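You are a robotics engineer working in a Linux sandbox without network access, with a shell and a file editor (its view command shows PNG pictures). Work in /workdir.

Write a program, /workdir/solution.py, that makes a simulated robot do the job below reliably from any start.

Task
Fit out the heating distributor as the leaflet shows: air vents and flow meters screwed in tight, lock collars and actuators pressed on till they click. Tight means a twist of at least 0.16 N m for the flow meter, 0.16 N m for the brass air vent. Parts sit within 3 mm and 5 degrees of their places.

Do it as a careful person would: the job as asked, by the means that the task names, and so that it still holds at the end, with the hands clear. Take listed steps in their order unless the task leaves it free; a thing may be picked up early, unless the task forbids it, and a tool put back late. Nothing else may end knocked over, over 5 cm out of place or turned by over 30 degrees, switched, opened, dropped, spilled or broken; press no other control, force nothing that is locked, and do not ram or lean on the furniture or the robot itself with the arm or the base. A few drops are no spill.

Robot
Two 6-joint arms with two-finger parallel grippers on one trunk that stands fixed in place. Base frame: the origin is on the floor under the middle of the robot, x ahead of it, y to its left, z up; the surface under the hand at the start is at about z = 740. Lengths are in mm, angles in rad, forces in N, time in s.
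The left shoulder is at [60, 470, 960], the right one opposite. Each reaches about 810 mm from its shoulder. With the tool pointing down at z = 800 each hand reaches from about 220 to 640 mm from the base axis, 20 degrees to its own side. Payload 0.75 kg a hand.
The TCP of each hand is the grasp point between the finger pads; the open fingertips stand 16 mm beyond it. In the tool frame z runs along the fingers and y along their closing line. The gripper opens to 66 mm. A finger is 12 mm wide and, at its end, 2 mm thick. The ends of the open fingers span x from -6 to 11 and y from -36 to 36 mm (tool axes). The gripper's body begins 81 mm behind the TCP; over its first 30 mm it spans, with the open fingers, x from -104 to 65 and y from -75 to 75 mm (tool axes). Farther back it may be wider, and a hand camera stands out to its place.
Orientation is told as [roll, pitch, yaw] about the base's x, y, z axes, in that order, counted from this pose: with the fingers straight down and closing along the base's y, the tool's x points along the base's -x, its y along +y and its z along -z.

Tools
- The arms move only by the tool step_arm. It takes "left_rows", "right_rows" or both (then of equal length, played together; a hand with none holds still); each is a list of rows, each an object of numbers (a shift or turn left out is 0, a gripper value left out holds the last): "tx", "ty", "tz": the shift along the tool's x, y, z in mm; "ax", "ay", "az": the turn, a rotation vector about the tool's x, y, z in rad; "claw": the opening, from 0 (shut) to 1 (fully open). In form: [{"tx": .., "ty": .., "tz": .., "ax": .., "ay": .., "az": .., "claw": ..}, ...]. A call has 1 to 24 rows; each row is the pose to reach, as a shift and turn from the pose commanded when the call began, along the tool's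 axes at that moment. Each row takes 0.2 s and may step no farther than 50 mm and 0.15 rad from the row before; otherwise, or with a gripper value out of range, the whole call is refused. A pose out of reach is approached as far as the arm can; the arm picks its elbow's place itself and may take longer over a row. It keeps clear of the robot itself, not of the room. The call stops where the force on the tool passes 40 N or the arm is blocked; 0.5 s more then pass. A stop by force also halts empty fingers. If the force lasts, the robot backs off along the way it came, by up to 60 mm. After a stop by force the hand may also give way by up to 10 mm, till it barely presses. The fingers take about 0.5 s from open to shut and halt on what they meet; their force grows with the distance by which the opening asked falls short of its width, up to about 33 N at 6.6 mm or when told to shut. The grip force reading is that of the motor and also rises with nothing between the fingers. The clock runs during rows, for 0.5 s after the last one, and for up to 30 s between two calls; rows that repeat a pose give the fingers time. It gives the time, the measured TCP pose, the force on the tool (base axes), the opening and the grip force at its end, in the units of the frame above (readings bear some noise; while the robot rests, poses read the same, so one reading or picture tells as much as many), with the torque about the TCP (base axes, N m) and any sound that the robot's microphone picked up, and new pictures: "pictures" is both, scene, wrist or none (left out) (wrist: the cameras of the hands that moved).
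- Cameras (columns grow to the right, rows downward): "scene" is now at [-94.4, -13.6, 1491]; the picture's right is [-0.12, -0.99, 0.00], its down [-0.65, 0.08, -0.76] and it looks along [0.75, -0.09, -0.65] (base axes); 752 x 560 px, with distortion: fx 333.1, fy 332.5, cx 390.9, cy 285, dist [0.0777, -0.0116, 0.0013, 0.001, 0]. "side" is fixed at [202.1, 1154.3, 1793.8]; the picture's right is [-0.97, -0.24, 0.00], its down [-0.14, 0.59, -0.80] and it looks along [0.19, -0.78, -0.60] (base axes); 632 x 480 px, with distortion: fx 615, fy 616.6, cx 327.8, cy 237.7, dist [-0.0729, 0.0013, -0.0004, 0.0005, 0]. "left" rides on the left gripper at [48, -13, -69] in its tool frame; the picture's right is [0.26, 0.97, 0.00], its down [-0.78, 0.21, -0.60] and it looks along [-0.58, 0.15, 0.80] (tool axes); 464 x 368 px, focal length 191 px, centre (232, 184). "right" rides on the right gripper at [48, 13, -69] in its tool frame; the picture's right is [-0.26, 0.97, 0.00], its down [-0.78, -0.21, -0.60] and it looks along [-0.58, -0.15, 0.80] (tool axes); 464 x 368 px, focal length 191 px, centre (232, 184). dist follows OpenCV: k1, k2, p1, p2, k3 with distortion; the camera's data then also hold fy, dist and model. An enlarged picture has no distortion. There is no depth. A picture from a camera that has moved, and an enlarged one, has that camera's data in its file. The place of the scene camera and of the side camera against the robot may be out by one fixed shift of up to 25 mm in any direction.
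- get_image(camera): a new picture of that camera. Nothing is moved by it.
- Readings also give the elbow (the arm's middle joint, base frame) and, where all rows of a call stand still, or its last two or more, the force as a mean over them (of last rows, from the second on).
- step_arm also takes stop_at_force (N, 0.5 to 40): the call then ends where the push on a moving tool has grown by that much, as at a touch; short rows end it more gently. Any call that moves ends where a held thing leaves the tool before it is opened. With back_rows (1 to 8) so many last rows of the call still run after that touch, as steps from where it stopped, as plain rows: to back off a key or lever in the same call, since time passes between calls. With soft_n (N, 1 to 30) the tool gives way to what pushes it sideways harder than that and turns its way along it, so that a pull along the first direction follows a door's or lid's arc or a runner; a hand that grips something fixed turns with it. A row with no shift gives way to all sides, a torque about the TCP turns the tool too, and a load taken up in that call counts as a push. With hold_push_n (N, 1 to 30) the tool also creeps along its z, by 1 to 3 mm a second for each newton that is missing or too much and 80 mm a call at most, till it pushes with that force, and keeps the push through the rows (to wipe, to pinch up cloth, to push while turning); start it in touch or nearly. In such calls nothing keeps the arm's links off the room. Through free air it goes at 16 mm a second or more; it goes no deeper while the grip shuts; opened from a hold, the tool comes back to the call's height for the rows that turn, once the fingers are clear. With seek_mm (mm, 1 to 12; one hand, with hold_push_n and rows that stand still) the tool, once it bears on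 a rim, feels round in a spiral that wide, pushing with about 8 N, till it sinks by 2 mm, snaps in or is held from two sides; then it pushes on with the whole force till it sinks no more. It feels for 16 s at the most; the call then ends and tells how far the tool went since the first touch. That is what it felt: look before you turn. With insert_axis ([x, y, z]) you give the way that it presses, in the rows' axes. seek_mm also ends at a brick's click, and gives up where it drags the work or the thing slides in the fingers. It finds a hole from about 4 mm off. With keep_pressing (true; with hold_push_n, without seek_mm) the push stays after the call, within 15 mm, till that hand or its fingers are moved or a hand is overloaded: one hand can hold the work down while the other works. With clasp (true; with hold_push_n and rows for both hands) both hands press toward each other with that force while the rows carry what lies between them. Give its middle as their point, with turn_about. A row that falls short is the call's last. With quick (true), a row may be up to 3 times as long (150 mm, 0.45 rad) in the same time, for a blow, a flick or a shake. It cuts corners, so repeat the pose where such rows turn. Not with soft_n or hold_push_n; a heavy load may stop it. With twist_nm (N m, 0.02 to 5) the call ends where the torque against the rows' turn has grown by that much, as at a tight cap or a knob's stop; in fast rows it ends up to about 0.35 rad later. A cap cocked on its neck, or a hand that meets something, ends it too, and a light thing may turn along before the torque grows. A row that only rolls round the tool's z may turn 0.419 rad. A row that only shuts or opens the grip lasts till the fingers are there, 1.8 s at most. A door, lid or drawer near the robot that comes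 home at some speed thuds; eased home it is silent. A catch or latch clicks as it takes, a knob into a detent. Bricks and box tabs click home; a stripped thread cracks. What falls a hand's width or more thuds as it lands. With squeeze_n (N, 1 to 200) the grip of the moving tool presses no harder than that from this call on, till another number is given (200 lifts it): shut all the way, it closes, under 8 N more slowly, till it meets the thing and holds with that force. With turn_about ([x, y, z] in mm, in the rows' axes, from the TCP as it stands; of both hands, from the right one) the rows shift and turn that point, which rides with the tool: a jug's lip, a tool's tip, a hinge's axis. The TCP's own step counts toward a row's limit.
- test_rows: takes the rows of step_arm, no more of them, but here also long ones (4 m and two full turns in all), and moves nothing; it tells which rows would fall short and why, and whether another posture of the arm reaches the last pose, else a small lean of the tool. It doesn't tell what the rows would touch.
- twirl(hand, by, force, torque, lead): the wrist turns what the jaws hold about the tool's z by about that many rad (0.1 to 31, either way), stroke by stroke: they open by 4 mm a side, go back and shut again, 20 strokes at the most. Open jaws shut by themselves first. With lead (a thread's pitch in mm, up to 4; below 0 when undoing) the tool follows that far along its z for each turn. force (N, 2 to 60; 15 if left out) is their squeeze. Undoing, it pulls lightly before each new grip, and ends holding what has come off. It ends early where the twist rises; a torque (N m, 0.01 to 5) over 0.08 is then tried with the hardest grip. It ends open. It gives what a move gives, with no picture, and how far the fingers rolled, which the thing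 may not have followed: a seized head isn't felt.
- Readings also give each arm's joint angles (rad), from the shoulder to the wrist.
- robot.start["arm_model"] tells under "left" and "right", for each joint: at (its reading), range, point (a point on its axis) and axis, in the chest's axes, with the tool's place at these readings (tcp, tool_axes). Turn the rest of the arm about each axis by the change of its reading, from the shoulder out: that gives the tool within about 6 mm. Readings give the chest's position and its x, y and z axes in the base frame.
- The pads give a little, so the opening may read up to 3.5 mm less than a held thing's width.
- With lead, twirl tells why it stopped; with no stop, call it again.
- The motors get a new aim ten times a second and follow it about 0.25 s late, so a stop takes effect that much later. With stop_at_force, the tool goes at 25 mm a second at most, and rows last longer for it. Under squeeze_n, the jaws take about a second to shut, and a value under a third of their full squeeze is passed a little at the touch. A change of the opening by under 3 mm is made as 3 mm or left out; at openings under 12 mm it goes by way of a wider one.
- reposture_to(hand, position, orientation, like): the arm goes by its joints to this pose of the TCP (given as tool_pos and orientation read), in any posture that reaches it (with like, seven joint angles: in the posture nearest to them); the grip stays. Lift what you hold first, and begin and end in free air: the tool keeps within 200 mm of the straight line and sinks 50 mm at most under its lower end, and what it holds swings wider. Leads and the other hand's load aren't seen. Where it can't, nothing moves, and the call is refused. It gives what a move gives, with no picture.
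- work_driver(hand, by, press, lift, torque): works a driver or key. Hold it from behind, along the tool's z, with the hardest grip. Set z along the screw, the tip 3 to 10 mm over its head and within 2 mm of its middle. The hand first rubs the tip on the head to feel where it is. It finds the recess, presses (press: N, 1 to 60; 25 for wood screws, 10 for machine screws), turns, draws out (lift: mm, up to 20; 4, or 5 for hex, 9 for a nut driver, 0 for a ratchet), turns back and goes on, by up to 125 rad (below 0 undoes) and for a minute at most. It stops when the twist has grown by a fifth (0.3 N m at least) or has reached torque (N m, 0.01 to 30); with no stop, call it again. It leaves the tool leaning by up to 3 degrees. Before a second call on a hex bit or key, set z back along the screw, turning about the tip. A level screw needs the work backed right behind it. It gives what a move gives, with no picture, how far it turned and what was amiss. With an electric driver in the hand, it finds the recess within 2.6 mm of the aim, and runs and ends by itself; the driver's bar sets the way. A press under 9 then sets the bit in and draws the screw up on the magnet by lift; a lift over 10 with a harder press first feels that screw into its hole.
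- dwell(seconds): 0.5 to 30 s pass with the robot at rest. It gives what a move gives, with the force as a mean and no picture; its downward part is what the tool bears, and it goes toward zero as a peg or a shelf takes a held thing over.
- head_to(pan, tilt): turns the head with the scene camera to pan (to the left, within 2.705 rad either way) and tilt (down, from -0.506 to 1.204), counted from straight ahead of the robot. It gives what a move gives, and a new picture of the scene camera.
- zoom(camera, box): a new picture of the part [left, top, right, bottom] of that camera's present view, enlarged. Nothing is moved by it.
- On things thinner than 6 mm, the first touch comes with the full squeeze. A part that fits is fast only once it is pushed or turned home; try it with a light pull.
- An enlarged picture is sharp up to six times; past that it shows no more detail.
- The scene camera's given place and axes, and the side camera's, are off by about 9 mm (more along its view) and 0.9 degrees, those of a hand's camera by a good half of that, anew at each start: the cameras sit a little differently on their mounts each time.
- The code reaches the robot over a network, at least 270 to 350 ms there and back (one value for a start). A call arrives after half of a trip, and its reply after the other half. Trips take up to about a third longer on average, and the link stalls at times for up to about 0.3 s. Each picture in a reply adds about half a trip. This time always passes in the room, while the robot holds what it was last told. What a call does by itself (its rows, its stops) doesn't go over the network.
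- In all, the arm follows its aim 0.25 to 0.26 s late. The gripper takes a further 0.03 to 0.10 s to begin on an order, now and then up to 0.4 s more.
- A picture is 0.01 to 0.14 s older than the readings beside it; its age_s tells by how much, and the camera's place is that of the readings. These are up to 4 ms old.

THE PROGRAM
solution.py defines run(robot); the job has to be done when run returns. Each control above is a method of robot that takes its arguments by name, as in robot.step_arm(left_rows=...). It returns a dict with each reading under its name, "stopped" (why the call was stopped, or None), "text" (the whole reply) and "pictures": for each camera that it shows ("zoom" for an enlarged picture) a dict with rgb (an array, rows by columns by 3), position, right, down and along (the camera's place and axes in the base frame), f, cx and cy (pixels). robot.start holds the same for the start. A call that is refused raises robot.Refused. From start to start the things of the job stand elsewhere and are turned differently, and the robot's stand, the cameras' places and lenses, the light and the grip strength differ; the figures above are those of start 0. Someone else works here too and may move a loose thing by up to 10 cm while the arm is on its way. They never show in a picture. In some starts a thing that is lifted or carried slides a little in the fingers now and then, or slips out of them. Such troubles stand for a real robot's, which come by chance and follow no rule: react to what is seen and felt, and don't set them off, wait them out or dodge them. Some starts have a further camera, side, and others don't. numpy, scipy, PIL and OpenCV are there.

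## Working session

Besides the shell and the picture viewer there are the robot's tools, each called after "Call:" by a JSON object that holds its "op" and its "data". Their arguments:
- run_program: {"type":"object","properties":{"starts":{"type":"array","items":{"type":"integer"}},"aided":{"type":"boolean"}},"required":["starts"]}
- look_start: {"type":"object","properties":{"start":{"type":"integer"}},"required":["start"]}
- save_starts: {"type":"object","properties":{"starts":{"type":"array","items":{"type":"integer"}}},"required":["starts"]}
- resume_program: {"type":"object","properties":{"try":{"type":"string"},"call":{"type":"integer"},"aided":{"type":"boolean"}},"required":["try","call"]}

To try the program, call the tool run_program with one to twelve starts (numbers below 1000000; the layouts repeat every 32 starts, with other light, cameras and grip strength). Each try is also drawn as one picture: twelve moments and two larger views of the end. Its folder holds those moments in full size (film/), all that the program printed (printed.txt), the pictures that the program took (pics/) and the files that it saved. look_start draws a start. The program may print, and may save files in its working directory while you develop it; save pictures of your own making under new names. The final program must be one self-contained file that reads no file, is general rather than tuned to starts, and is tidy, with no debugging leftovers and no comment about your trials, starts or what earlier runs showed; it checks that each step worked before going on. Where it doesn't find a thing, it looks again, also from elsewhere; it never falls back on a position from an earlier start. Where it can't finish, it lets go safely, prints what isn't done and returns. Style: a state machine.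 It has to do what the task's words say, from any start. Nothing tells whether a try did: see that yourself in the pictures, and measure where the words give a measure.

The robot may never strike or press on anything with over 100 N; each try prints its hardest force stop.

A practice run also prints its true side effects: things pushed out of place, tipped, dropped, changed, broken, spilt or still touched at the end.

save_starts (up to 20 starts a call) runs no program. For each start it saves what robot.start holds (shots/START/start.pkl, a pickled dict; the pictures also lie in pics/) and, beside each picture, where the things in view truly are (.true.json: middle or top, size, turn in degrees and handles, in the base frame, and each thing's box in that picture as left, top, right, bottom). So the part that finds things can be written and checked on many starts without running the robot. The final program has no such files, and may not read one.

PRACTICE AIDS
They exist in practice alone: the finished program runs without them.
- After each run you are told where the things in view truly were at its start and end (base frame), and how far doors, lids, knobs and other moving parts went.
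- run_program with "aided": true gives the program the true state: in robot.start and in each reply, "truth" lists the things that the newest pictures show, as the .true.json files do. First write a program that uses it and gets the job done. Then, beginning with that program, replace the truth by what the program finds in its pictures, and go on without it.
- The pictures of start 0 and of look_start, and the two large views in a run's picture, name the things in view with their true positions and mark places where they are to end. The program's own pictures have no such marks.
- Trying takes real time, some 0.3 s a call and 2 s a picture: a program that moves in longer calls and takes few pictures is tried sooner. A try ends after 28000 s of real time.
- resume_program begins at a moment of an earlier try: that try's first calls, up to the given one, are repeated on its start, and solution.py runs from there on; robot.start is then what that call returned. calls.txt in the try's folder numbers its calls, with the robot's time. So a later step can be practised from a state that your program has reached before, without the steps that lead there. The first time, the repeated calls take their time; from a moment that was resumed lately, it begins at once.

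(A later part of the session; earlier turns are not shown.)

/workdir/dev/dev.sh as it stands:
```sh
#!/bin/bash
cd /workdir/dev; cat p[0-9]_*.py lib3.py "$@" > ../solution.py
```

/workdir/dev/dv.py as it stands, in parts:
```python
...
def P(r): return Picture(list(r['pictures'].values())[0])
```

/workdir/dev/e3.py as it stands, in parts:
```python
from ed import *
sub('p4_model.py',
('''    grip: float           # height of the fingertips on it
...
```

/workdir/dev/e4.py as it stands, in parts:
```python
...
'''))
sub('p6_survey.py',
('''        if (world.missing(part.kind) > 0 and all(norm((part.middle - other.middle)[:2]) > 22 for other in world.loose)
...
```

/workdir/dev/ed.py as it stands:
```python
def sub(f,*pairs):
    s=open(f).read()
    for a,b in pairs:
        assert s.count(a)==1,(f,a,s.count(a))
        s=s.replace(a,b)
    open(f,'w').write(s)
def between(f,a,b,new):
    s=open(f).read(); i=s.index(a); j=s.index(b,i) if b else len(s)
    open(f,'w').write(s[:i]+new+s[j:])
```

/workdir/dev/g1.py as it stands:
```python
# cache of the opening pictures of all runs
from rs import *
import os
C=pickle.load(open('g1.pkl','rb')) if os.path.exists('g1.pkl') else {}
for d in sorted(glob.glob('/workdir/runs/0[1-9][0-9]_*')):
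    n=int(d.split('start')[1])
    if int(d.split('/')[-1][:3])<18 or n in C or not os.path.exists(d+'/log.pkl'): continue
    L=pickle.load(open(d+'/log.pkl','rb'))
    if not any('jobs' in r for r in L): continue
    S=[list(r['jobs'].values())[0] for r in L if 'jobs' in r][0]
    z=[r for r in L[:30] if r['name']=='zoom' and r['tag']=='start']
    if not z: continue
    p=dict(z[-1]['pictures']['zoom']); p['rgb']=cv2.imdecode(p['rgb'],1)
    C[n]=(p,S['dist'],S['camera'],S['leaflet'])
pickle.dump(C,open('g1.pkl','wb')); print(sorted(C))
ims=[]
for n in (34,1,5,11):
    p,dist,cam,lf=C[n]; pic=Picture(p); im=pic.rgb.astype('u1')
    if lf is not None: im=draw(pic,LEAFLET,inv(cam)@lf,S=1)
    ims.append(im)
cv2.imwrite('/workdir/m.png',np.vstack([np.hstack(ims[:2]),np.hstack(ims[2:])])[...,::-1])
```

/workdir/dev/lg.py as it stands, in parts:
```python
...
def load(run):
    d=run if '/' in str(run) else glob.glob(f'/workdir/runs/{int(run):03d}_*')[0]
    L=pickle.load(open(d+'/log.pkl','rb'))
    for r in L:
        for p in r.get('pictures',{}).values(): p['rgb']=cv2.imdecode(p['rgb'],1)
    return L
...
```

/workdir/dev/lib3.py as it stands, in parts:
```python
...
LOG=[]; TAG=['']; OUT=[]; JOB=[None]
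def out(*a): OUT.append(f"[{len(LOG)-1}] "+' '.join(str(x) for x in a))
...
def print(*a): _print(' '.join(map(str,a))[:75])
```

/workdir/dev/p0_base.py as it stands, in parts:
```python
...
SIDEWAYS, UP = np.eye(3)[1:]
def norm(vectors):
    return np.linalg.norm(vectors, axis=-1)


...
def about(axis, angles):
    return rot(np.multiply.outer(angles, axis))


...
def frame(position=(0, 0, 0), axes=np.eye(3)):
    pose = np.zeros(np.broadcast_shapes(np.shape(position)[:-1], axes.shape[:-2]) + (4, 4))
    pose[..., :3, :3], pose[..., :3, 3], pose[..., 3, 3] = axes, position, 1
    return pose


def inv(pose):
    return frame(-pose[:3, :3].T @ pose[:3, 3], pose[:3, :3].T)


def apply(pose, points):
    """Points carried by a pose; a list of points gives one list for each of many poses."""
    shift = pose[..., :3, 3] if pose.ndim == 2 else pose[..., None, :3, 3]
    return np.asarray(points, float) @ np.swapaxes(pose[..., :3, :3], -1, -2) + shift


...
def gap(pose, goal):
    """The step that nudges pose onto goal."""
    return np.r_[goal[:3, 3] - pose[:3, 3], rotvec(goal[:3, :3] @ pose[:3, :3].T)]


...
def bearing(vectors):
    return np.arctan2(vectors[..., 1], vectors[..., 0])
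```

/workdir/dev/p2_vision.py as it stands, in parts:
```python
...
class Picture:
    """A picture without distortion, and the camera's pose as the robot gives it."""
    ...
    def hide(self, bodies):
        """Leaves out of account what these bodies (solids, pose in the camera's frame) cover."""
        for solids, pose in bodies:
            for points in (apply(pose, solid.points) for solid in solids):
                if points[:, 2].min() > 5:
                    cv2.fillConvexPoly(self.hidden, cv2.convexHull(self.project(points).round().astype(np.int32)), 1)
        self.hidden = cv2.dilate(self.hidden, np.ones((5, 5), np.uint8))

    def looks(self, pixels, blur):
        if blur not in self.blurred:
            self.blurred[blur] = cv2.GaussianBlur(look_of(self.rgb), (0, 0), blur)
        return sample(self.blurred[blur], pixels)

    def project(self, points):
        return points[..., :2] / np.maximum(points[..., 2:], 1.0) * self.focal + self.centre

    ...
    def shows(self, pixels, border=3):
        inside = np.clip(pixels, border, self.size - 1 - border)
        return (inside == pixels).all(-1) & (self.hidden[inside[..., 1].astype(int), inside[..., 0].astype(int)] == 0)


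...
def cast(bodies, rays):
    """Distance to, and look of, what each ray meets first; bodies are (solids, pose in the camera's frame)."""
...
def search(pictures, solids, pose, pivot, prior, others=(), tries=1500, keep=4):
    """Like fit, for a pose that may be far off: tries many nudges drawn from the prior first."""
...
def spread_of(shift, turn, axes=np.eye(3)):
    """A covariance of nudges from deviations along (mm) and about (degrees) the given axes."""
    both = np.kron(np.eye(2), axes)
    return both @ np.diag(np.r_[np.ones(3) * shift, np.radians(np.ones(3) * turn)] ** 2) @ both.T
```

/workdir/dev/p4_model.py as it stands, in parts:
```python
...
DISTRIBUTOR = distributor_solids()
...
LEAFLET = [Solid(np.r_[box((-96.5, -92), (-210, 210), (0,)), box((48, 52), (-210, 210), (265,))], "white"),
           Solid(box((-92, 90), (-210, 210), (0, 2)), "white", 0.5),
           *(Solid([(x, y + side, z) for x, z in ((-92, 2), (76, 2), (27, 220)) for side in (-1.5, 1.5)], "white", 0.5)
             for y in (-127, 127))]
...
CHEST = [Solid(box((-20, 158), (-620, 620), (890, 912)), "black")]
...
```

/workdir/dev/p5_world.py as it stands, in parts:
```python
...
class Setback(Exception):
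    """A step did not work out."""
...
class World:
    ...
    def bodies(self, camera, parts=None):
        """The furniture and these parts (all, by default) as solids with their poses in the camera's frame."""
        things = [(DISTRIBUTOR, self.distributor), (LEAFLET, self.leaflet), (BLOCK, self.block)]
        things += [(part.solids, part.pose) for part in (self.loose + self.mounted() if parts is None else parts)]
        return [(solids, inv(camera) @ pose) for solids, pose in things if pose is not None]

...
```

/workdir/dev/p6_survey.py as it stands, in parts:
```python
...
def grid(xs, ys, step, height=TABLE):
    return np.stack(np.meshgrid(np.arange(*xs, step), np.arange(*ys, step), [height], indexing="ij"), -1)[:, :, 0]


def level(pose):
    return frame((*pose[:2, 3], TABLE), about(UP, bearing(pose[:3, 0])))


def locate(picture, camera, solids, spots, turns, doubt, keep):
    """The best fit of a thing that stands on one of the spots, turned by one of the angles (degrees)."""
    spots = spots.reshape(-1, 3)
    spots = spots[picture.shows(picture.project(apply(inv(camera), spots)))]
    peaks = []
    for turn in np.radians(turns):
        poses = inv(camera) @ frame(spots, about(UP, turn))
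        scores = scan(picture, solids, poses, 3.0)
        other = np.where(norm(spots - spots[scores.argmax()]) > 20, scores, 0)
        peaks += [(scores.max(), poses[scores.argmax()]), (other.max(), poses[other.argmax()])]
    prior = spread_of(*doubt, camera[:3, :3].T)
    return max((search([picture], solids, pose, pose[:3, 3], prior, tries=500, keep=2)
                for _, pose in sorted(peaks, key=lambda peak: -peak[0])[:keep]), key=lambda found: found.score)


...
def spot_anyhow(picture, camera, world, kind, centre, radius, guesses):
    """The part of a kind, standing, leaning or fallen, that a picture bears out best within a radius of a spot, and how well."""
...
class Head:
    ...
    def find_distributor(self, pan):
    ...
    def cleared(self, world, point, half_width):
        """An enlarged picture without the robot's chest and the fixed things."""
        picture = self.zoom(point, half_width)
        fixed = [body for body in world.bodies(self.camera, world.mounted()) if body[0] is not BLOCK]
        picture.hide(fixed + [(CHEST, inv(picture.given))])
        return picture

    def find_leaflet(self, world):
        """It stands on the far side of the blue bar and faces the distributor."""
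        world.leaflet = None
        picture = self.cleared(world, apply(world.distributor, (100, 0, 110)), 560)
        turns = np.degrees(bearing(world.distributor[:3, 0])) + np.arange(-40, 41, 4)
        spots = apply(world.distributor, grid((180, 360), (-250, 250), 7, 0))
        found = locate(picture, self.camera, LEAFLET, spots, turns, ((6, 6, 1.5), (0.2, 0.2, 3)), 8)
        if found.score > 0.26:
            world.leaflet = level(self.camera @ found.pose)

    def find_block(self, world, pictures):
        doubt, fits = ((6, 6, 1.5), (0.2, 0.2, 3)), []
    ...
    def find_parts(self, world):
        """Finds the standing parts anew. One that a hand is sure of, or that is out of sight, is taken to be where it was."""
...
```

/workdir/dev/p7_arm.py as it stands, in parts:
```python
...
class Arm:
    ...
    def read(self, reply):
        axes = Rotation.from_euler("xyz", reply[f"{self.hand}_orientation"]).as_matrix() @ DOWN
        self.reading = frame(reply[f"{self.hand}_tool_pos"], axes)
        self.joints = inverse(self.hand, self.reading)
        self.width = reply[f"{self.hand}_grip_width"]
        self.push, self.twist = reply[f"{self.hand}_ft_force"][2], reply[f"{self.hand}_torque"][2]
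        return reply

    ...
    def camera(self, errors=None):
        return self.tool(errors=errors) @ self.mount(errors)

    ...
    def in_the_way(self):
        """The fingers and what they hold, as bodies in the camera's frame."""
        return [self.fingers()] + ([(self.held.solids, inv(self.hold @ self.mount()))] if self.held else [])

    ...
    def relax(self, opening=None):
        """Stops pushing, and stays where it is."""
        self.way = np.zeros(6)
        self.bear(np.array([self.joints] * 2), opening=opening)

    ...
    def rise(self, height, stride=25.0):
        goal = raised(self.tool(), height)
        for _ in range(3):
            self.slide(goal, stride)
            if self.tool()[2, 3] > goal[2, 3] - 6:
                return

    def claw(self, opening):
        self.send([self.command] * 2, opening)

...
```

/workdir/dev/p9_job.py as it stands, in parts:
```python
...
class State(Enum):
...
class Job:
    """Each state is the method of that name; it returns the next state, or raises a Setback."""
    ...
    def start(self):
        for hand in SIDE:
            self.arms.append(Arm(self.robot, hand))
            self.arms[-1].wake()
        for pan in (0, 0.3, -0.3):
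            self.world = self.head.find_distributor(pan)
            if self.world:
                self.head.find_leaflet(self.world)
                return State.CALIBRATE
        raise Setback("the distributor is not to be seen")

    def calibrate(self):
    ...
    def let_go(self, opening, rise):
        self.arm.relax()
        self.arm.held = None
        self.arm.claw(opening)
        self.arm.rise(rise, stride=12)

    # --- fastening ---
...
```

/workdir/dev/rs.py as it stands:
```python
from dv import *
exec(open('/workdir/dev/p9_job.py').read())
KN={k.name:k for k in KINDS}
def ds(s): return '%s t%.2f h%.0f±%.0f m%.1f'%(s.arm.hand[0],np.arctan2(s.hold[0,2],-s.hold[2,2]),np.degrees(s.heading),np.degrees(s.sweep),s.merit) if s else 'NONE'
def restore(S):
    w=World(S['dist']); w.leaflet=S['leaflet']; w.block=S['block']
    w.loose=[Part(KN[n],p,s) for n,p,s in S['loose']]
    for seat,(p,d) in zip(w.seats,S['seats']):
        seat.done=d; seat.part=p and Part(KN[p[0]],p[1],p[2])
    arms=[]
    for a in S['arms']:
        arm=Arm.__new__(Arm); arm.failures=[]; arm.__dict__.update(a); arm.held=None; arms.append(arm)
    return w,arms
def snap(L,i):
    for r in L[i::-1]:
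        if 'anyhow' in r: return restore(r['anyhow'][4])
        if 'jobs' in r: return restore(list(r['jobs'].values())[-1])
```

View /workdir/m.png

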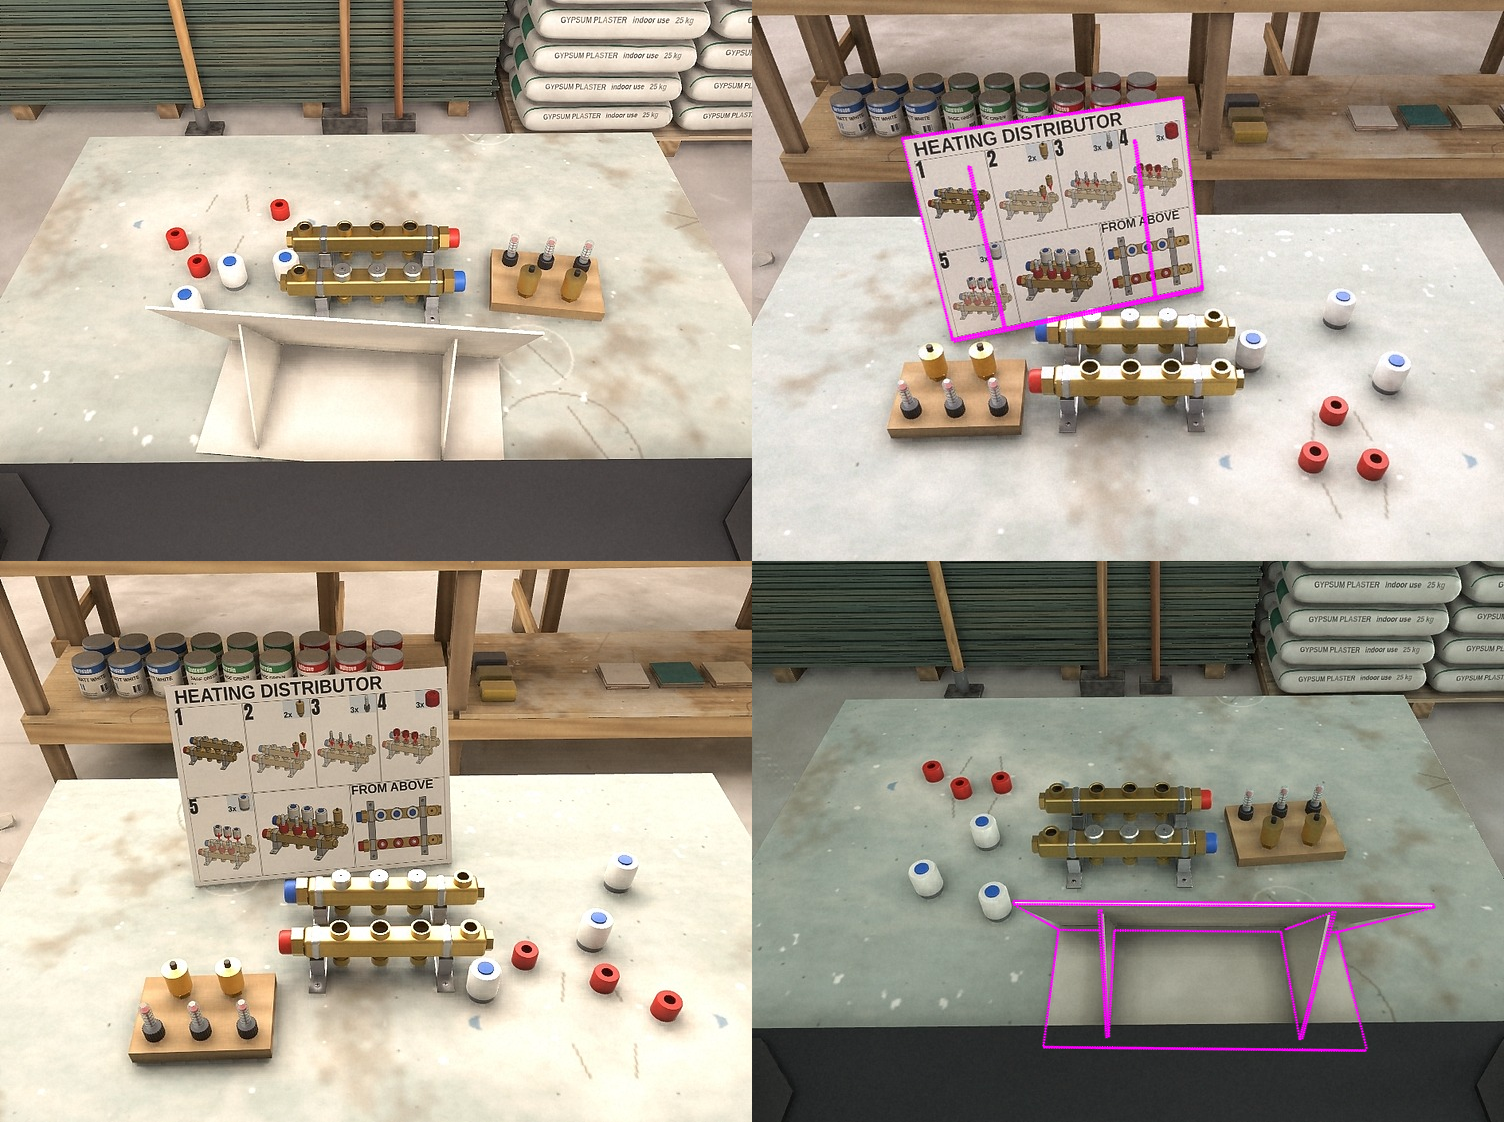

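```bash
cd /workdir/dev; cat > exp3.py <<'E'

def _stop(self):
    w=self.world; LOG[-1]['jobs']={'x':dict(dist=w.distributor,camera=self.head.camera,leaflet=w.leaflet)}
    TAG[0]='survey'; self.head.find_parts(w); out('  loose',len(w.loose),w.block is not None)
    return State.END
Job.calibrate=_stop
E
./dev.sh exp3.py
```

```text
(no output)
```

Call:
{"op": "run_program", "data": {"starts": [66,98,130,162,194,43,75,107,139,171], "aided": true}}

```text
start 66: the program ran to its end; ended at 40 s after 16 calls; force stops 0; side effects: none; picture: runs/025_start66/film.png
truly, at the start (base frame, mm): brass air vent middle [493.0, -302.0, 787.0], turned 82.0 degrees; brass air vent middle [502.0, -232.0, 787.0], turned 82.0 degrees; flow meter middle [557.0, -336.0, 788.0], turned 82.0 degrees; flow meter middle [565.0, -276.0, 788.0], turned 82.0 degrees; flow meter middle [573.0, -217.0, 788.0], turned 82.0 degrees; red lock collar middle [723.0, 195.0, 753.0], turned 70.0 degrees; red lock collar middle [577.0, 321.0, 753.0], turned 113.0 degrees; red lock collar middle [646.0, 374.0, 753.0], turned 94.0 degrees; white valve actuator middle [558.0, 164.0, 767.0], turned 117.0 degrees; white valve actuator middle [549.0, 255.0, 767.0], turned 102.0 degrees; white valve actuator middle [477.0, 314.0, 767.0], turned 81.0 degrees; leaflet middle [310.0, 42.0, 873.0], turned 85.0 degrees; drilled wooden block middle [531.0, -272.0, 751.0], turned 82.0 degrees
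truly, at the end (base frame, mm): brass air vent middle [493.0, -302.0, 787.0], turned 82.0 degrees; brass air vent middle [502.0, -232.0, 787.0], turned 82.0 degrees; flow meter middle [557.0, -336.0, 788.0], turned 82.0 degrees; flow meter middle [565.0, -276.0, 788.0], turned 82.0 degrees; flow meter middle [573.0, -217.0, 788.0], turned 82.0 degrees; red lock collar middle [723.0, 195.0, 753.0], turned 70.0 degrees; red lock collar middle [577.0, 321.0, 753.0], turned 113.0 degrees; red lock collar middle [646.0, 374.0, 753.0], turned 94.0 degrees; white valve actuator middle [558.0, 164.0, 767.0], turned 117.0 degrees; white valve actuator middle [549.0, 255.0, 767.0], turned 102.0 degrees; white valve actuator middle [477.0, 314.0, 767.0], turned 81.0 degrees

start 98: the program ran to its end; ended at 37 s after 15 calls; force stops 0; side effects: none; picture: runs/025_start98/film.png
truly, at the start (base frame, mm): brass air vent middle [493.0, -302.0, 787.0], turned 82.0 degrees; brass air vent middle [502.0, -232.0, 787.0], turned 82.0 degrees; flow meter middle [557.0, -336.0, 788.0], turned 82.0 degrees; flow meter middle [565.0, -276.0, 788.0], turned 82.0 degrees; flow meter middle [573.0, -217.0, 788.0], turned 82.0 degrees; red lock collar middle [723.0, 195.0, 753.0], turned 70.0 degrees; red lock collar middle [577.0, 321.0, 753.0], turned 113.0 degrees; red lock collar middle [646.0, 374.0, 753.0], turned 94.0 degrees; white valve actuator middle [558.0, 164.0, 767.0], turned 117.0 degrees; white valve actuator middle [549.0, 255.0, 767.0], turned 102.0 degrees; white valve actuator middle [477.0, 314.0, 767.0], turned 81.0 degrees; leaflet middle [310.0, 42.0, 873.0], turned 85.0 degrees; drilled wooden block middle [531.0, -272.0, 751.0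], turned 82.0 degrees
truly, at the end (base frame, mm): brass air vent middle [493.0, -302.0, 787.0], turned 82.0 degrees; brass air vent middle [502.0, -232.0, 787.0], turned 82.0 degrees; flow meter middle [557.0, -336.0, 788.0], turned 82.0 degrees; flow meter middle [565.0, -276.0, 788.0], turned 82.0 degrees; flow meter middle [573.0, -217.0, 788.0], turned 82.0 degrees; red lock collar middle [723.0, 195.0, 753.0], turned 70.0 degrees; red lock collar middle [577.0, 321.0, 753.0], turned 113.0 degrees; red lock collar middle [646.0, 374.0, 753.0], turned 94.0 degrees; white valve actuator middle [558.0, 164.0, 767.0], turned 117.0 degrees; white valve actuator middle [549.0, 255.0, 767.0], turned 102.0 degrees; white valve actuator middle [477.0, 314.0, 767.0], turned 81.0 degrees

start 130: the program ran to its end; ended at 34 s after 14 calls; force stops 0; side effects: none; picture: runs/025_start130/film.png
truly, at the start (base frame, mm): brass air vent middle [493.0, -302.0, 787.0], turned 82.0 degrees; brass air vent middle [502.0, -232.0, 787.0], turned 82.0 degrees; flow meter middle [557.0, -336.0, 788.0], turned 82.0 degrees; flow meter middle [565.0, -276.0, 788.0], turned 82.0 degrees; flow meter middle [573.0, -217.0, 788.0], turned 82.0 degrees; red lock collar middle [723.0, 195.0, 753.0], turned 70.0 degrees; red lock collar middle [577.0, 321.0, 753.0], turned 113.0 degrees; red lock collar middle [646.0, 374.0, 753.0], turned 94.0 degrees; white valve actuator middle [558.0, 164.0, 767.0], turned 117.0 degrees; white valve actuator middle [549.0, 255.0, 767.0], turned 102.0 degrees; white valve actuator middle [477.0, 314.0, 767.0], turned 81.0 degrees
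truly, at the end (base frame, mm): brass air vent middle [493.0, -302.0, 787.0], turned 82.0 degrees; brass air vent middle [502.0, -232.0, 787.0], turned 82.0 degrees; flow meter middle [557.0, -336.0, 788.0], turned 82.0 degrees; flow meter middle [565.0, -276.0, 788.0], turned 82.0 degrees; flow meter middle [573.0, -217.0, 788.0], turned 82.0 degrees; red lock collar middle [723.0, 195.0, 753.0], turned 70.0 degrees; red lock collar middle [577.0, 321.0, 753.0], turned 113.0 degrees; red lock collar middle [646.0, 374.0, 753.0], turned 94.0 degrees; white valve actuator middle [558.0, 164.0, 767.0], turned 117.0 degrees; white valve actuator middle [549.0, 255.0, 767.0], turned 102.0 degrees; white valve actuator middle [477.0, 314.0, 767.0], turned 81.0 degrees

start 162: the program ran to its end; ended at 35 s after 15 calls; force stops 0; side effects: none; picture: runs/025_start162/film.png
truly, at the start (base frame, mm): brass air vent middle [493.0, -302.0, 787.0], turned 82.0 degrees; brass air vent middle [502.0, -232.0, 787.0], turned 82.0 degrees; flow meter middle [557.0, -336.0, 788.0], turned 82.0 degrees; flow meter middle [565.0, -276.0, 788.0], turned 82.0 degrees; flow meter middle [573.0, -217.0, 788.0], turned 82.0 degrees; red lock collar middle [723.0, 195.0, 753.0], turned 70.0 degrees; red lock collar middle [577.0, 321.0, 753.0], turned 113.0 degrees; red lock collar middle [646.0, 374.0, 753.0], turned 94.0 degrees; white valve actuator middle [558.0, 164.0, 767.0], turned 117.0 degrees; white valve actuator middle [549.0, 255.0, 767.0], turned 102.0 degrees; white valve actuator middle [477.0, 314.0, 767.0], turned 81.0 degrees; leaflet middle [310.0, 42.0, 873.0], turned 85.0 degrees; drilled wooden block middle [531.0, -272.0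, 751.0], turned 82.0 degrees
truly, at the end (base frame, mm): brass air vent middle [493.0, -302.0, 787.0], turned 82.0 degrees; brass air vent middle [502.0, -232.0, 787.0], turned 82.0 degrees; flow meter middle [557.0, -336.0, 788.0], turned 82.0 degrees; flow meter middle [565.0, -276.0, 788.0], turned 82.0 degrees; flow meter middle [573.0, -217.0, 788.0], turned 82.0 degrees; red lock collar middle [723.0, 195.0, 753.0], turned 70.0 degrees; red lock collar middle [577.0, 321.0, 753.0], turned 113.0 degrees; red lock collar middle [646.0, 374.0, 753.0], turned 94.0 degrees; white valve actuator middle [558.0, 164.0, 767.0], turned 117.0 degrees; white valve actuator middle [549.0, 255.0, 767.0], turned 102.0 degrees; white valve actuator middle [477.0, 314.0, 767.0], turned 81.0 degrees

start 194: the program ran to its end; ended at 38 s after 15 calls; force stops 0; side effects: none; picture: runs/025_start194/film.png
truly, at the start (base frame, mm): brass air vent middle [493.0, -302.0, 787.0], turned 82.0 degrees; brass air vent middle [502.0, -232.0, 787.0], turned 82.0 degrees; flow meter middle [557.0, -336.0, 788.0], turned 82.0 degrees; flow meter middle [565.0, -276.0, 788.0], turned 82.0 degrees; flow meter middle [573.0, -217.0, 788.0], turned 82.0 degrees; red lock collar middle [723.0, 195.0, 753.0], turned 70.0 degrees; red lock collar middle [577.0, 321.0, 753.0], turned 113.0 degrees; red lock collar middle [646.0, 374.0, 753.0], turned 94.0 degrees; white valve actuator middle [558.0, 164.0, 767.0], turned 117.0 degrees; white valve actuator middle [549.0, 255.0, 767.0], turned 102.0 degrees; white valve actuator middle [477.0, 314.0, 767.0], turned 81.0 degrees; leaflet middle [310.0, 42.0, 873.0], turned 85.0 degrees; drilled wooden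 block middle [531.0, -272.0, 751.0], turned 82.0 degrees
truly, at the end (base frame, mm): brass air vent middle [493.0, -302.0, 787.0], turned 82.0 degrees; brass air vent middle [502.0, -232.0, 787.0], turned 82.0 degrees; flow meter middle [557.0, -336.0, 788.0], turned 82.0 degrees; flow meter middle [565.0, -276.0, 788.0], turned 82.0 degrees; flow meter middle [573.0, -217.0, 788.0], turned 82.0 degrees; red lock collar middle [723.0, 195.0, 753.0], turned 70.0 degrees; red lock collar middle [577.0, 321.0, 753.0], turned 113.0 degrees; red lock collar middle [646.0, 374.0, 753.0], turned 94.0 degrees; white valve actuator middle [558.0, 164.0, 767.0], turned 117.0 degrees; white valve actuator middle [549.0, 255.0, 767.0], turned 102.0 degrees; white valve actuator middle [477.0, 314.0, 767.0], turned 81.0 degrees

start 43: the program ran to its end; ended at 36 s after 15 calls; force stops 0; side effects: none; picture: runs/025_start43/film.png
truly, at the start (base frame, mm): brass air vent middle [531.0, -291.0, 787.0], turned 95.0 degrees; brass air vent middle [525.0, -221.0, 787.0], turned 95.0 degrees; flow meter middle [600.0, -310.0, 788.0], turned 95.0 degrees; flow meter middle [595.0, -251.0, 788.0], turned 95.0 degrees; flow meter middle [591.0, -191.0, 788.0], turned 95.0 degrees; red lock collar middle [693.0, 252.0, 753.0], turned 93.0 degrees; red lock collar middle [678.0, 325.0, 753.0], turned 124.0 degrees; red lock collar middle [726.0, 388.0, 753.0], turned 58.0 degrees; white valve actuator middle [406.0, 214.0, 767.0], turned 68.0 degrees; white valve actuator middle [552.0, 255.0, 767.0], turned 92.0 degrees; white valve actuator middle [452.0, 330.0, 767.0], turned 114.0 degrees; leaflet middle [281.0, -92.0, 873.0], turned 89.0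 degrees
truly, at the end (base frame, mm): brass air vent middle [531.0, -291.0, 787.0], turned 95.0 degrees; brass air vent middle [525.0, -221.0, 787.0], turned 95.0 degrees; flow meter middle [600.0, -310.0, 788.0], turned 95.0 degrees; flow meter middle [595.0, -251.0, 788.0], turned 95.0 degrees; flow meter middle [591.0, -191.0, 788.0], turned 95.0 degrees; red lock collar middle [693.0, 252.0, 753.0], turned 93.0 degrees; red lock collar middle [678.0, 325.0, 753.0], turned 124.0 degrees; red lock collar middle [726.0, 388.0, 753.0], turned 58.0 degrees; white valve actuator middle [406.0, 214.0, 767.0], turned 68.0 degrees; white valve actuator middle [552.0, 255.0, 767.0], turned 92.0 degrees; white valve actuator middle [452.0, 330.0, 767.0], turned 114.0 degrees

start 75: the program ran to its end; ended at 34 s after 14 calls; force stops 0; side effects: none; picture: runs/025_start75/film.png
truly, at the start (base frame, mm): brass air vent middle [531.0, -291.0, 787.0], turned 95.0 degrees; brass air vent middle [525.0, -221.0, 787.0], turned 95.0 degrees; flow meter middle [600.0, -310.0, 788.0], turned 95.0 degrees; flow meter middle [596.0, -251.0, 788.0], turned 95.0 degrees; flow meter middle [591.0, -191.0, 788.0], turned 95.0 degrees; red lock collar middle [692.0, 252.0, 753.0], turned 93.0 degrees; red lock collar middle [678.0, 325.0, 753.0], turned 124.0 degrees; red lock collar middle [726.0, 388.0, 753.0], turned 58.0 degrees; white valve actuator middle [406.0, 214.0, 767.0], turned 68.0 degrees; white valve actuator middle [552.0, 255.0, 767.0], turned 92.0 degrees; white valve actuator middle [452.0, 331.0, 767.0], turned 114.0 degrees
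truly, at the end (base frame, mm): brass air vent middle [531.0, -291.0, 787.0], turned 95.0 degrees; brass air vent middle [525.0, -221.0, 787.0], turned 95.0 degrees; flow meter middle [600.0, -310.0, 788.0], turned 95.0 degrees; flow meter middle [596.0, -251.0, 788.0], turned 95.0 degrees; flow meter middle [591.0, -191.0, 788.0], turned 95.0 degrees; red lock collar middle [692.0, 252.0, 753.0], turned 93.0 degrees; red lock collar middle [678.0, 325.0, 753.0], turned 124.0 degrees; red lock collar middle [726.0, 388.0, 753.0], turned 58.0 degrees; white valve actuator middle [406.0, 214.0, 767.0], turned 68.0 degrees; white valve actuator middle [552.0, 255.0, 767.0], turned 92.0 degrees; white valve actuator middle [452.0, 331.0, 767.0], turned 114.0 degrees

start 107: the program ran to its end; ended at 39 s after 15 calls; force stops 0; side effects: none; picture: runs/025_start107/film.png
truly, at the start (base frame, mm): brass air vent middle [531.0, -291.0, 787.0], turned 95.0 degrees; brass air vent middle [525.0, -221.0, 787.0], turned 95.0 degrees; flow meter middle [600.0, -310.0, 788.0], turned 95.0 degrees; flow meter middle [595.0, -251.0, 788.0], turned 95.0 degrees; flow meter middle [591.0, -191.0, 788.0], turned 95.0 degrees; red lock collar middle [693.0, 252.0, 753.0], turned 93.0 degrees; red lock collar middle [678.0, 325.0, 753.0], turned 124.0 degrees; red lock collar middle [726.0, 388.0, 753.0], turned 58.0 degrees; white valve actuator middle [406.0, 214.0, 767.0], turned 68.0 degrees; white valve actuator middle [552.0, 255.0, 767.0], turned 92.0 degrees; white valve actuator middle [452.0, 330.0, 767.0], turned 114.0 degrees; leaflet middle [281.0, -92.0, 873.0], turned 89.0 degrees; drilled wooden block middle [562.0, -253.0,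 751.0], turned 95.0 degrees
truly, at the end (base frame, mm): brass air vent middle [531.0, -291.0, 787.0], turned 95.0 degrees; brass air vent middle [525.0, -221.0, 787.0], turned 95.0 degrees; flow meter middle [600.0, -310.0, 788.0], turned 95.0 degrees; flow meter middle [595.0, -251.0, 788.0], turned 95.0 degrees; flow meter middle [591.0, -191.0, 788.0], turned 95.0 degrees; red lock collar middle [693.0, 252.0, 753.0], turned 93.0 degrees; red lock collar middle [678.0, 325.0, 753.0], turned 124.0 degrees; red lock collar middle [726.0, 388.0, 753.0], turned 58.0 degrees; white valve actuator middle [406.0, 214.0, 767.0], turned 68.0 degrees; white valve actuator middle [552.0, 255.0, 767.0], turned 92.0 degrees; white valve actuator middle [452.0, 330.0, 767.0], turned 114.0 degrees

start 139: the program ran to its end; ended at 32 s after 14 calls; force stops 0; side effects: none; picture: runs/025_start139/film.png
truly, at the start (base frame, mm): brass air vent middle [531.0, -291.0, 787.0], turned 95.0 degrees; brass air vent middle [525.0, -221.0, 787.0], turned 95.0 degrees; flow meter middle [600.0, -310.0, 788.0], turned 95.0 degrees; flow meter middle [595.0, -251.0, 788.0], turned 95.0 degrees; flow meter middle [591.0, -191.0, 788.0], turned 95.0 degrees; red lock collar middle [693.0, 252.0, 753.0], turned 93.0 degrees; red lock collar middle [678.0, 325.0, 753.0], turned 124.0 degrees; red lock collar middle [726.0, 388.0, 753.0], turned 58.0 degrees; white valve actuator middle [406.0, 214.0, 767.0], turned 68.0 degrees; white valve actuator middle [552.0, 255.0, 767.0], turned 92.0 degrees; white valve actuator middle [452.0, 330.0, 767.0], turned 114.0 degrees
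truly, at the end (base frame, mm): brass air vent middle [531.0, -291.0, 787.0], turned 95.0 degrees; brass air vent middle [525.0, -221.0, 787.0], turned 95.0 degrees; flow meter middle [600.0, -310.0, 788.0], turned 95.0 degrees; flow meter middle [595.0, -251.0, 788.0], turned 95.0 degrees; flow meter middle [591.0, -191.0, 788.0], turned 95.0 degrees; red lock collar middle [693.0, 252.0, 753.0], turned 93.0 degrees; red lock collar middle [678.0, 325.0, 753.0], turned 124.0 degrees; red lock collar middle [726.0, 388.0, 753.0], turned 58.0 degrees; white valve actuator middle [406.0, 214.0, 767.0], turned 68.0 degrees; white valve actuator middle [552.0, 255.0, 767.0], turned 92.0 degrees; white valve actuator middle [452.0, 330.0, 767.0], turned 114.0 degrees

start 171: the program ran to its end; ended at 33 s after 14 calls; force stops 0; side effects: none; picture: runs/025_start171/film.png
truly, at the start (base frame, mm): brass air vent middle [531.0, -291.0, 787.0], turned 95.0 degrees; brass air vent middle [525.0, -221.0, 787.0], turned 95.0 degrees; flow meter middle [600.0, -310.0, 788.0], turned 95.0 degrees; flow meter middle [595.0, -251.0, 788.0], turned 95.0 degrees; flow meter middle [591.0, -191.0, 788.0], turned 95.0 degrees; red lock collar middle [693.0, 252.0, 753.0], turned 93.0 degrees; red lock collar middle [678.0, 325.0, 753.0], turned 124.0 degrees; red lock collar middle [726.0, 388.0, 753.0], turned 58.0 degrees; white valve actuator middle [406.0, 214.0, 767.0], turned 68.0 degrees; white valve actuator middle [552.0, 255.0, 767.0], turned 92.0 degrees; white valve actuator middle [452.0, 330.0, 767.0], turned 114.0 degrees
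truly, at the end (base frame, mm): brass air vent middle [531.0, -291.0, 787.0], turned 95.0 degrees; brass air vent middle [525.0, -221.0, 787.0], turned 95.0 degrees; flow meter middle [600.0, -310.0, 788.0], turned 95.0 degrees; flow meter middle [595.0, -251.0, 788.0], turned 95.0 degrees; flow meter middle [591.0, -191.0, 788.0], turned 95.0 degrees; red lock collar middle [693.0, 252.0, 753.0], turned 93.0 degrees; red lock collar middle [678.0, 325.0, 753.0], turned 124.0 degrees; red lock collar middle [726.0, 388.0, 753.0], turned 58.0 degrees; white valve actuator middle [406.0, 214.0, 767.0], turned 68.0 degrees; white valve actuator middle [552.0, 255.0, 767.0], turned 92.0 degrees; white valve actuator middle [452.0, 330.0, 767.0], turned 114.0 degrees
```

```bash
cd /workdir/dev; export OMP_NUM_THREADS=1 OPENBLAS_NUM_THREADS=1; sed -i 's/^ims=\[\]/if len(sys.argv)<2: sys.exit()\nims=[]/' g1.py; python3 g1.py; python3 - <<'E'
from ed import *
sub('p4_model.py',('((-92, 2), (76, 2), (27, 220))','((-86, 2), (76, 2), (30, 220))'))
E
cat > g2.py <<'E'
from rs import *
import time
C=pickle.load(open('g1.pkl','rb'))
T={n%32:inv(c[1])@c[3] for n,c in C.items() if c[3] is not None}
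T[2]=inv(C[2][1])@C[2][3]; T[11]=inv(C[11][1])@C[11][3]; T[5]=frame((240,97,0),about(UP,np.radians(6)))
gain=float(sys.argv[1]); res=[]
for n in eval(sys.argv[2]) or sorted(C):
    p,dist,cam,lf=C[n]; w=World(dist); p=dict(p)
    if gain!=1: p['rgb']=160*(p['rgb']/np.median(p['rgb'],axis=(0,1)))**gain
    pic=Picture(p); pic.hide([(DISTRIBUTOR,inv(cam)@dist),(CHEST,inv(pic.given))]); t0=time.time()
    turns = np.degrees(bearing(dist[:3, 0])) + np.arange(-40, 41, 4)
    spots = apply(dist, grid((180, 360), (-250, 250), 7, 0))
    f=locate(pic,cam,LEAFLET,spots,turns,((6, 6, 1.5), (0.2, 0.2, 3)),8)
    pose=inv(cam)@dist@T[n%32]; t=search([pic],LEAFLET,pose,pose[:3,3],spread_of((6,6,1.5),(.2,.2,3),cam[:3,:3].T),tries=500)
    d=gap(cam@t.pose,cam@f.pose)
    res.append('%d%s: %.2f/%.2f d%.0f a%.0f'%(n,'m'*(n%32 in(2,11)),f.score,t.score,norm(d[:2]),np.degrees(d[5])))
print(gain,' | '.join(res),time.time()-t0)
E
python3 g2.py 1 0 > o1.txt & python3 g2.py 2.5 0; wait; cat o1.txt
```

```text
[1, 2, 3, 4, 5, 6, 7, 8, 9, 10, 11, 12, 34, 43, 44, 45, 46, 47, 48, 49, 66, 75, 98, 107, 130, 139, 162, 171, 194]
2.5 1: 0.44/0.43 d1 a-0 | 2m: 0.51/0.50 d1 a-0 | 3: 0.49/0.49 d1 a0 | 4: 0.47/0.46 d2 a0 | 5: 0.44/0.44 d3 a-1 | 6: 0.43/0.51 d4 a-1 | 7: 0.49/0.49 d1 a0 | 8: 0.49/0.49 d1 a-0 | 9: 0.46/0.46 d3 a0 | 10: 0.46/0.46 d0 a-0 | 11m: 0.52/0.50 d1 a0 | 12: 0.51/0.51 d1 a-0 | 34m: 0.31/0.46 d3 a1 | 43m: 0.52/0.52 d0 a0 | 44: 0.51/0.51 d1 a-0 | 45: 0.47/0.47 d0 a-0 | 46: 0.48/0.47 d2 a-0 | 47: 0.47/0.46 d1 a-0 | 48: 0.49/0.48 d0 a0 | 49: 0.48/0.47 d3 a1 | 66m: 0.49/0.49 d0 a0 | 75m: 0.51/0.52 d0 a0 | 98m: 0.50/0.50 d0 a0 | 107m: 0.53/0.51 d1 a0 | 130m: 0.48/0.48 d1 a0 | 139m: 0.53/0.51 d1 a0 | 162m: 0.52/0.51 d1 a-0 | 171m: 0.50/0.50 d0 a0 | 194m: 0.50/0.50 d0 a-0 5.034556150436401
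1.0 1: 0.22/0.37 d78 a0 | 2m: 0.40/0.40 d0 a0 | 3: 0.43/0.43 d0 a-0 | 4: 0.38/0.39 d1 a-0 | 5: 0.37/0.36 d1 a0 | 6: 0.43/0.43 d0 a-0 | 7: 0.42/0.42 d0 a0 | 8: 0.44/0.44 d0 a-0 | 9: 0.38/0.38 d1 a-0 | 10: 0.39/0.39 d0 a0 | 11m: 0.44/0.44 d0 a0 | 12: 0.44/0.44 d1 a-0 | 34m: 0.20/0.31 d5 a5 | 43m: 0.19/0.42 d44 a-0 | 44: 0.44/0.44 d1 a0 | 45: 0.40/0.40 d0 a0 | 46: 0.38/0.38 d2 a0 | 47: 0.39/0.39 d1 a0 | 48: 0.40/0.40 d0 a-0 | 49: 0.40/0.40 d1 a-0 | 66m: 0.40/0.40 d0 a0 | 75m: 0.45/0.45 d0 a0 | 98m: 0.14/0.39 d13 a5 | 107m: 0.42/0.42 d0 a0 | 130m: 0.13/0.36 d9 a5 | 139m: 0.43/0.43 d0 a0 | 162m: 0.42/0.42 d0 a0 | 171m: 0.38/0.37 d0 a0 | 194m: 0.42/0.42 d0 a0 5.894206762313843
```

```bash
cd /workdir/dev; export OMP_NUM_THREADS=1 OPENBLAS_NUM_THREADS=1; python3 - <<'E'
from ed import *
sub('p2_vision.py',('''    def looks(self, pixels, blur):''','''    def heighten(self, power):
        """Brings out faint edges."""
        self.rgb = 160 * (self.rgb / np.maximum(np.median(self.rgb, axis=(0, 1)), 1)) ** power
        self.smooth, self.blurred = cv2.GaussianBlur(self.rgb, (0, 0), 0.7), {}

    def looks(self, pixels, blur):'''))
sub('p6_survey.py',('''    return max((search([picture], solids, pose, pose[:3, 3], prior, tries=500, keep=2)
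                for _, pose in sorted(peaks, key=lambda peak: -peak[0])[:keep]), key=lambda found: found.score)
''','''    best = max((search([picture], solids, pose, pose[:3, 3], prior, tries=500, keep=2)
                for _, pose in sorted(peaks, key=lambda peak: -peak[0])[:keep]), key=lambda found: found.score)
    return search([picture], solids, best.pose, best.pose[:3, 3], prior)
'''),
('''        """It stands on the far side of the blue bar and faces the distributor."""
        world.leaflet = None
        picture = self.cleared(world, apply(world.distributor, (100, 0, 110)), 560)
''','''        """It stands on the far side of the blue bar and faces the distributor. Tells whether it is seen clearly."""
        picture = self.cleared(world, apply(world.distributor, (100, 0, 110)), 560)
        picture.heighten(2.5)
'''),
('''        if found.score > 0.26:
            world.leaflet = level(self.camera @ found.pose)
''','''        world.leaflet = level(self.camera @ found.pose)
        return found.score > 0.35
'''))
sub('p9_job.py',('''        for pan in (0, 0.3, -0.3):
            self.world = self.head.find_distributor(pan)
            if self.world:
                self.head.find_leaflet(self.world)
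                return State.CALIBRATE
        raise Setback("the distributor is not to be seen")
''','''        for pan in (0, 0.25, -0.25, 0.1):
            self.world = self.head.find_distributor(pan)
            if self.world and self.head.find_leaflet(self.world):
                break
        if self.world is None:
            raise Setback("the distributor is not to be seen")
        return State.CALIBRATE
'''),
('''        self.arm.relax()
        self.arm.held = None
        self.arm.claw(opening)
        self.arm.rise(rise, stride=12)
''','''        self.arm.held = None
        self.arm.relax(opening)
        self.arm.rise(rise, stride=12)
'''))
E
cat f2.py; cat > g3.py <<'E'
from rs import *
import re
def tint(picture,solids,pose,others):
    pix=picture.project(apply(pose,np.concatenate([s.points for s in solids])))
    lo,hi=pix.min(0),pix.max(0)
    pixels=np.stack(np.meshgrid(*np.linspace(lo,hi,30).T),-1).reshape(-1,2); pixels=pixels[picture.shows(pixels)]
    rays=picture.rays(pixels); d,look=cast([(solids,pose)],rays); on=d<cast(others,rays)[0]
    seen=picture.looks(pixels,1.0)
    return look[on].mean(0),seen[on].mean(0),np.median(norm((look-seen)[on,1:])),on.sum()
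R=[]
for d in sys.argv[1:]:
    L=load('/workdir/runs/'+d); T=open(f'/workdir/runs/{d}/trace.txt').read()
    for m in re.finditer(r'\[(\d+)\]   anyhow (\w+ ?\w*) \[.*?\] 16 (0\.\d+) at .*?TRUE d\[(.*?)\]',T):
        i=int(m[1]); sc=float(m[3]); dd=norm(np.array(m[4].split(),float))
        if sc<0.19: continue
        name,c,rad,cam,S,hid=L[i]['anyhow']; w,arms=restore(S); pic=P(L[i]); kind=KN[name]
        a=[a for a in arms if norm(a.camera()[:3,3]-cam[:3,3])<1][0]; pic.hide(a.in_the_way())
        s,p=spot_anyhow(pic,cam,w,kind,c,rad,[])
        if p is None: continue
        e,o,med,n=tint(pic,p.solids,inv(cam)@p.pose,w.bodies(cam))
        print('TRUE ' if dd<12 else 'false',name.split()[-1][:4],d[-7:],i,sc,'%.2f'%s,e,o,'%.2f'%med,n,flush=True)
E
python3 g3.py 023_start1 023_start3 > o1.txt 2>&1 & python3 g3.py 023_start5 024_start34 024_start44 024_start49 022_start4 > o2.txt 2>&1; wait; cat o1.txt o2.txt | sort -k2,2 -k1,1 | sed 's/  */ /g' | cut -c1-100
```

```text
from rs import *
import time
def redo(run,idx):
    L=load('/workdir/runs/'+run); g=[]
    for i in idx:
        name,c,rad,cam,S,hid=L[i]['anyhow']; w,arms=restore(S); pic=P(L[i]); t0=time.time()
        pic.hide([(finger_solids(L[i]['width']),inv(L[i]['mount']))])
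        s,p=spot_anyhow(pic,cam,w,KN[name],c,rad,g if rad<20 else [])
        flip=abs(bearing(w.distributor[:3,0]))>1.5
        T=w.distributor@inv(frame((550,10,740),about(UP,np.pi)) if flip else frame((550,-10,740)))
        tr=[(apply(T,t['centre'])-p.middle,t['tilt']) for t in L[i].get('truth') or [] if p and name.split()[-1] in t['name']]
        print(i,rad,'%.2f'%s,p and (p.middle.round(),'tilt %.0f az %.0f'%(np.degrees(np.arccos(min(1,p.pose[2,2]))),np.degrees(bearing(p.pose[:3,2])))),min(tr,key=lambda x:norm(x[0])) if tr else '','%.1fs'%(time.time()-t0))
        g=[p] if p else []
if __name__=='__main__': redo(sys.argv[1],list(map(int,sys.argv[2:])))
TRUE actu _start1 1042 0.45 0.45 [-0.05 -0.15 -0.07] [-0.21 -0.04 -0. ] 0.10 646
TRUE actu _start1 1132 0.5 0.49 [ 0.02 -0.04 -0.02] [-0.07 0.04 0.03] 0.08 521
TRUE actu _start3 852 0.46 0.45 [-0.05 -0.17 -0.07] [-0.19 -0.08 -0.05] 0.09 653
TRUE actu _start5 1201 0.27 0.23 [0.42 0. 0. ] [0.17 0.07 0.01] 0.08 673
TRUE actu _start5 1269 0.52 0.52 [-0.02 -0.1 -0.04] [-0.14 -0.02 -0.02] 0.07 639
TRUE actu start44 1007 0.54 0.53 [-0.03 -0.13 -0.06] [-0.22 -0.09 -0.06] 0.07 553
TRUE actu start49 1037 0.6 0.59 [ 0.02 -0.03 -0.01] [-0.17 0.04 -0.02] 0.07 479
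TRUE coll _start1 915 0.54 0.51 [0.2 0.55 1.1 ] [0.83 0.59 1.07] 0.51 677
TRUE coll _start3 643 0.43 0.41 [0.2 0.55 1.1 ] [0.88 0.57 0.99] 0.45 682
TRUE coll _start4 944 0.61 0.59 [0.33 0.53 0.97] [0.45 0.44 0.81] 0.22 636
TRUE coll start49 791 0.63 0.62 [0.31 0.53 0.99] [0.54 0.47 0.78] 0.32 646
TRUE mete _start1 63 0.3 0.29 [0.42 0.02 0.02] [0.27 0.11 0.11] 0.07 609
TRUE mete _start3 413 0.49 0.48 [0.4 0.08 0.04] [0.29 0.12 0.04] 0.08 381
TRUE mete _start5 422 0.47 0.45 [0.41 0.08 0.04] [0.62 0.1 0.02] 0.09 559
TRUE mete _start5 638 0.35 0.34 [0.44 0.14 0.05] [0.69 0.14 0.03] 0.09 565
TRUE mete _start5 818 0.36 0.36 [0.43 0.13 0.05] [0.58 0.13 0.03] 0.09 509
TRUE vent _start1 313 0.53 0.49 [0. 0.65 0.15] [-0.03 0.36 0.14] 0.17 545
TRUE vent _start3 252 0.36 0.31 [0. 0.65 0.15] [0.02 0.46 0.16] 0.21 465
TRUE vent _start3 63 0.42 0.37 [0. 0.65 0.15] [0.1 0.49 0.19] 0.14 583
TRUE vent _start4 103 0.27 0.39 [0. 0.65 0.15] [0.3 0.47 0.19] 0.16 622
TRUE vent _start4 107 0.25 0.38 [0. 0.65 0.15] [0.27 0.46 0.19] 0.16 624
TRUE vent start44 190 0.3 0.27 [0. 0.65 0.15] [0.07 0.32 0.09] 0.24 668
false actu _start5 1377 0.28 0.22 [ 0.07 -0.01 -0.01] [0. 0.31 0.16] 0.39 748
false actu _start5 1395 0.24 0.08 [0.14 0. 0. ] [0.35 0.3 0.13] 0.38 520
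false actu _start5 1432 0.26 0.10 [0.13 0. 0. ] [0.37 0.29 0.13] 0.38 525
false actu _start5 1458 0.25 0.09 [0.14 0. 0. ] [0.45 0.29 0.13] 0.38 570
false actu _start5 1485 0.26 0.21 [ 0.1 -0. -0. ] [0.3 0.31 0.14] 0.38 464
false actu start34 1713 0.3 0.29 [ 0.06 -0. -0. ] [-0.3 0.08 0.02] 0.09 522
false actu start34 63 0.33 0.27 [ 0.04 -0. -0. ] [-0.04 0.33 0.18] 0.42 451
false coll start34 1296 0.27 0.25 [0.2 0.55 1.1 ] [-0.13 0.34 0.19] 0.93 540
false coll start34 1438 0.23 0.22 [0.55 0.5 0.76] [0.25 0.28 0.15] 0.91 257
false coll start34 1501 0.25 0.22 [0.2 0.55 1.1 ] [-0.25 0.36 0.2 ] 0.91 523
false coll start34 1536 0.24 0.20 [0.2 0.55 1.1 ] [-0.24 0.36 0.2 ] 0.91 530
false coll start34 1570 0.23 0.20 [0.2 0.55 1.1 ] [-0.19 0.36 0.21] 0.91 530
false coll start34 1604 0.27 0.23 [0.2 0.55 1.1 ] [-0.2 0.36 0.21] 0.91 521
false coll start34 1648 0.2 0.15 [0.48 0.51 0.84] [0.14 0.3 0.17] 0.91 298
false coll start34 1655 0.2 0.17 [0.22 0.55 1.09] [-0.1 0.34 0.19] 0.93 708
false coll start34 1676 0.19 0.16 [0.2 0.55 1.1 ] [-0.09 0.32 0.17] 0.94 476
false coll start34 1745 0.19 0.19 [0.2 0.55 1.1 ] [0.86 0.44 0.24] 0.85 597
false mete _start1 559 0.32 0.30 [0.56 0.18 0.05] [0.88 0.06 0.06] 0.06 215
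false mete _start1 889 0.25 0.10 [0.25 0.04 0.04] [0.44 0.06 0.01] 0.04 190
false vent _start4 1475 0.28 0.25 [0. 0.65 0.15] [0.27 0.36 0.21] 0.28 420
false vent _start4 1686 0.29 0.25 [0. 0.65 0.15] [0.2 0.35 0.2 ] 0.28 439
false vent _start4 255 0.24 0.24 [0. 0.65 0.15] [0.3 0.33 0.19] 0.28 383
false vent _start4 293 0.23 0.18 [0. 0.65 0.15] [-0.06 0.38 0.22] 0.27 260
```

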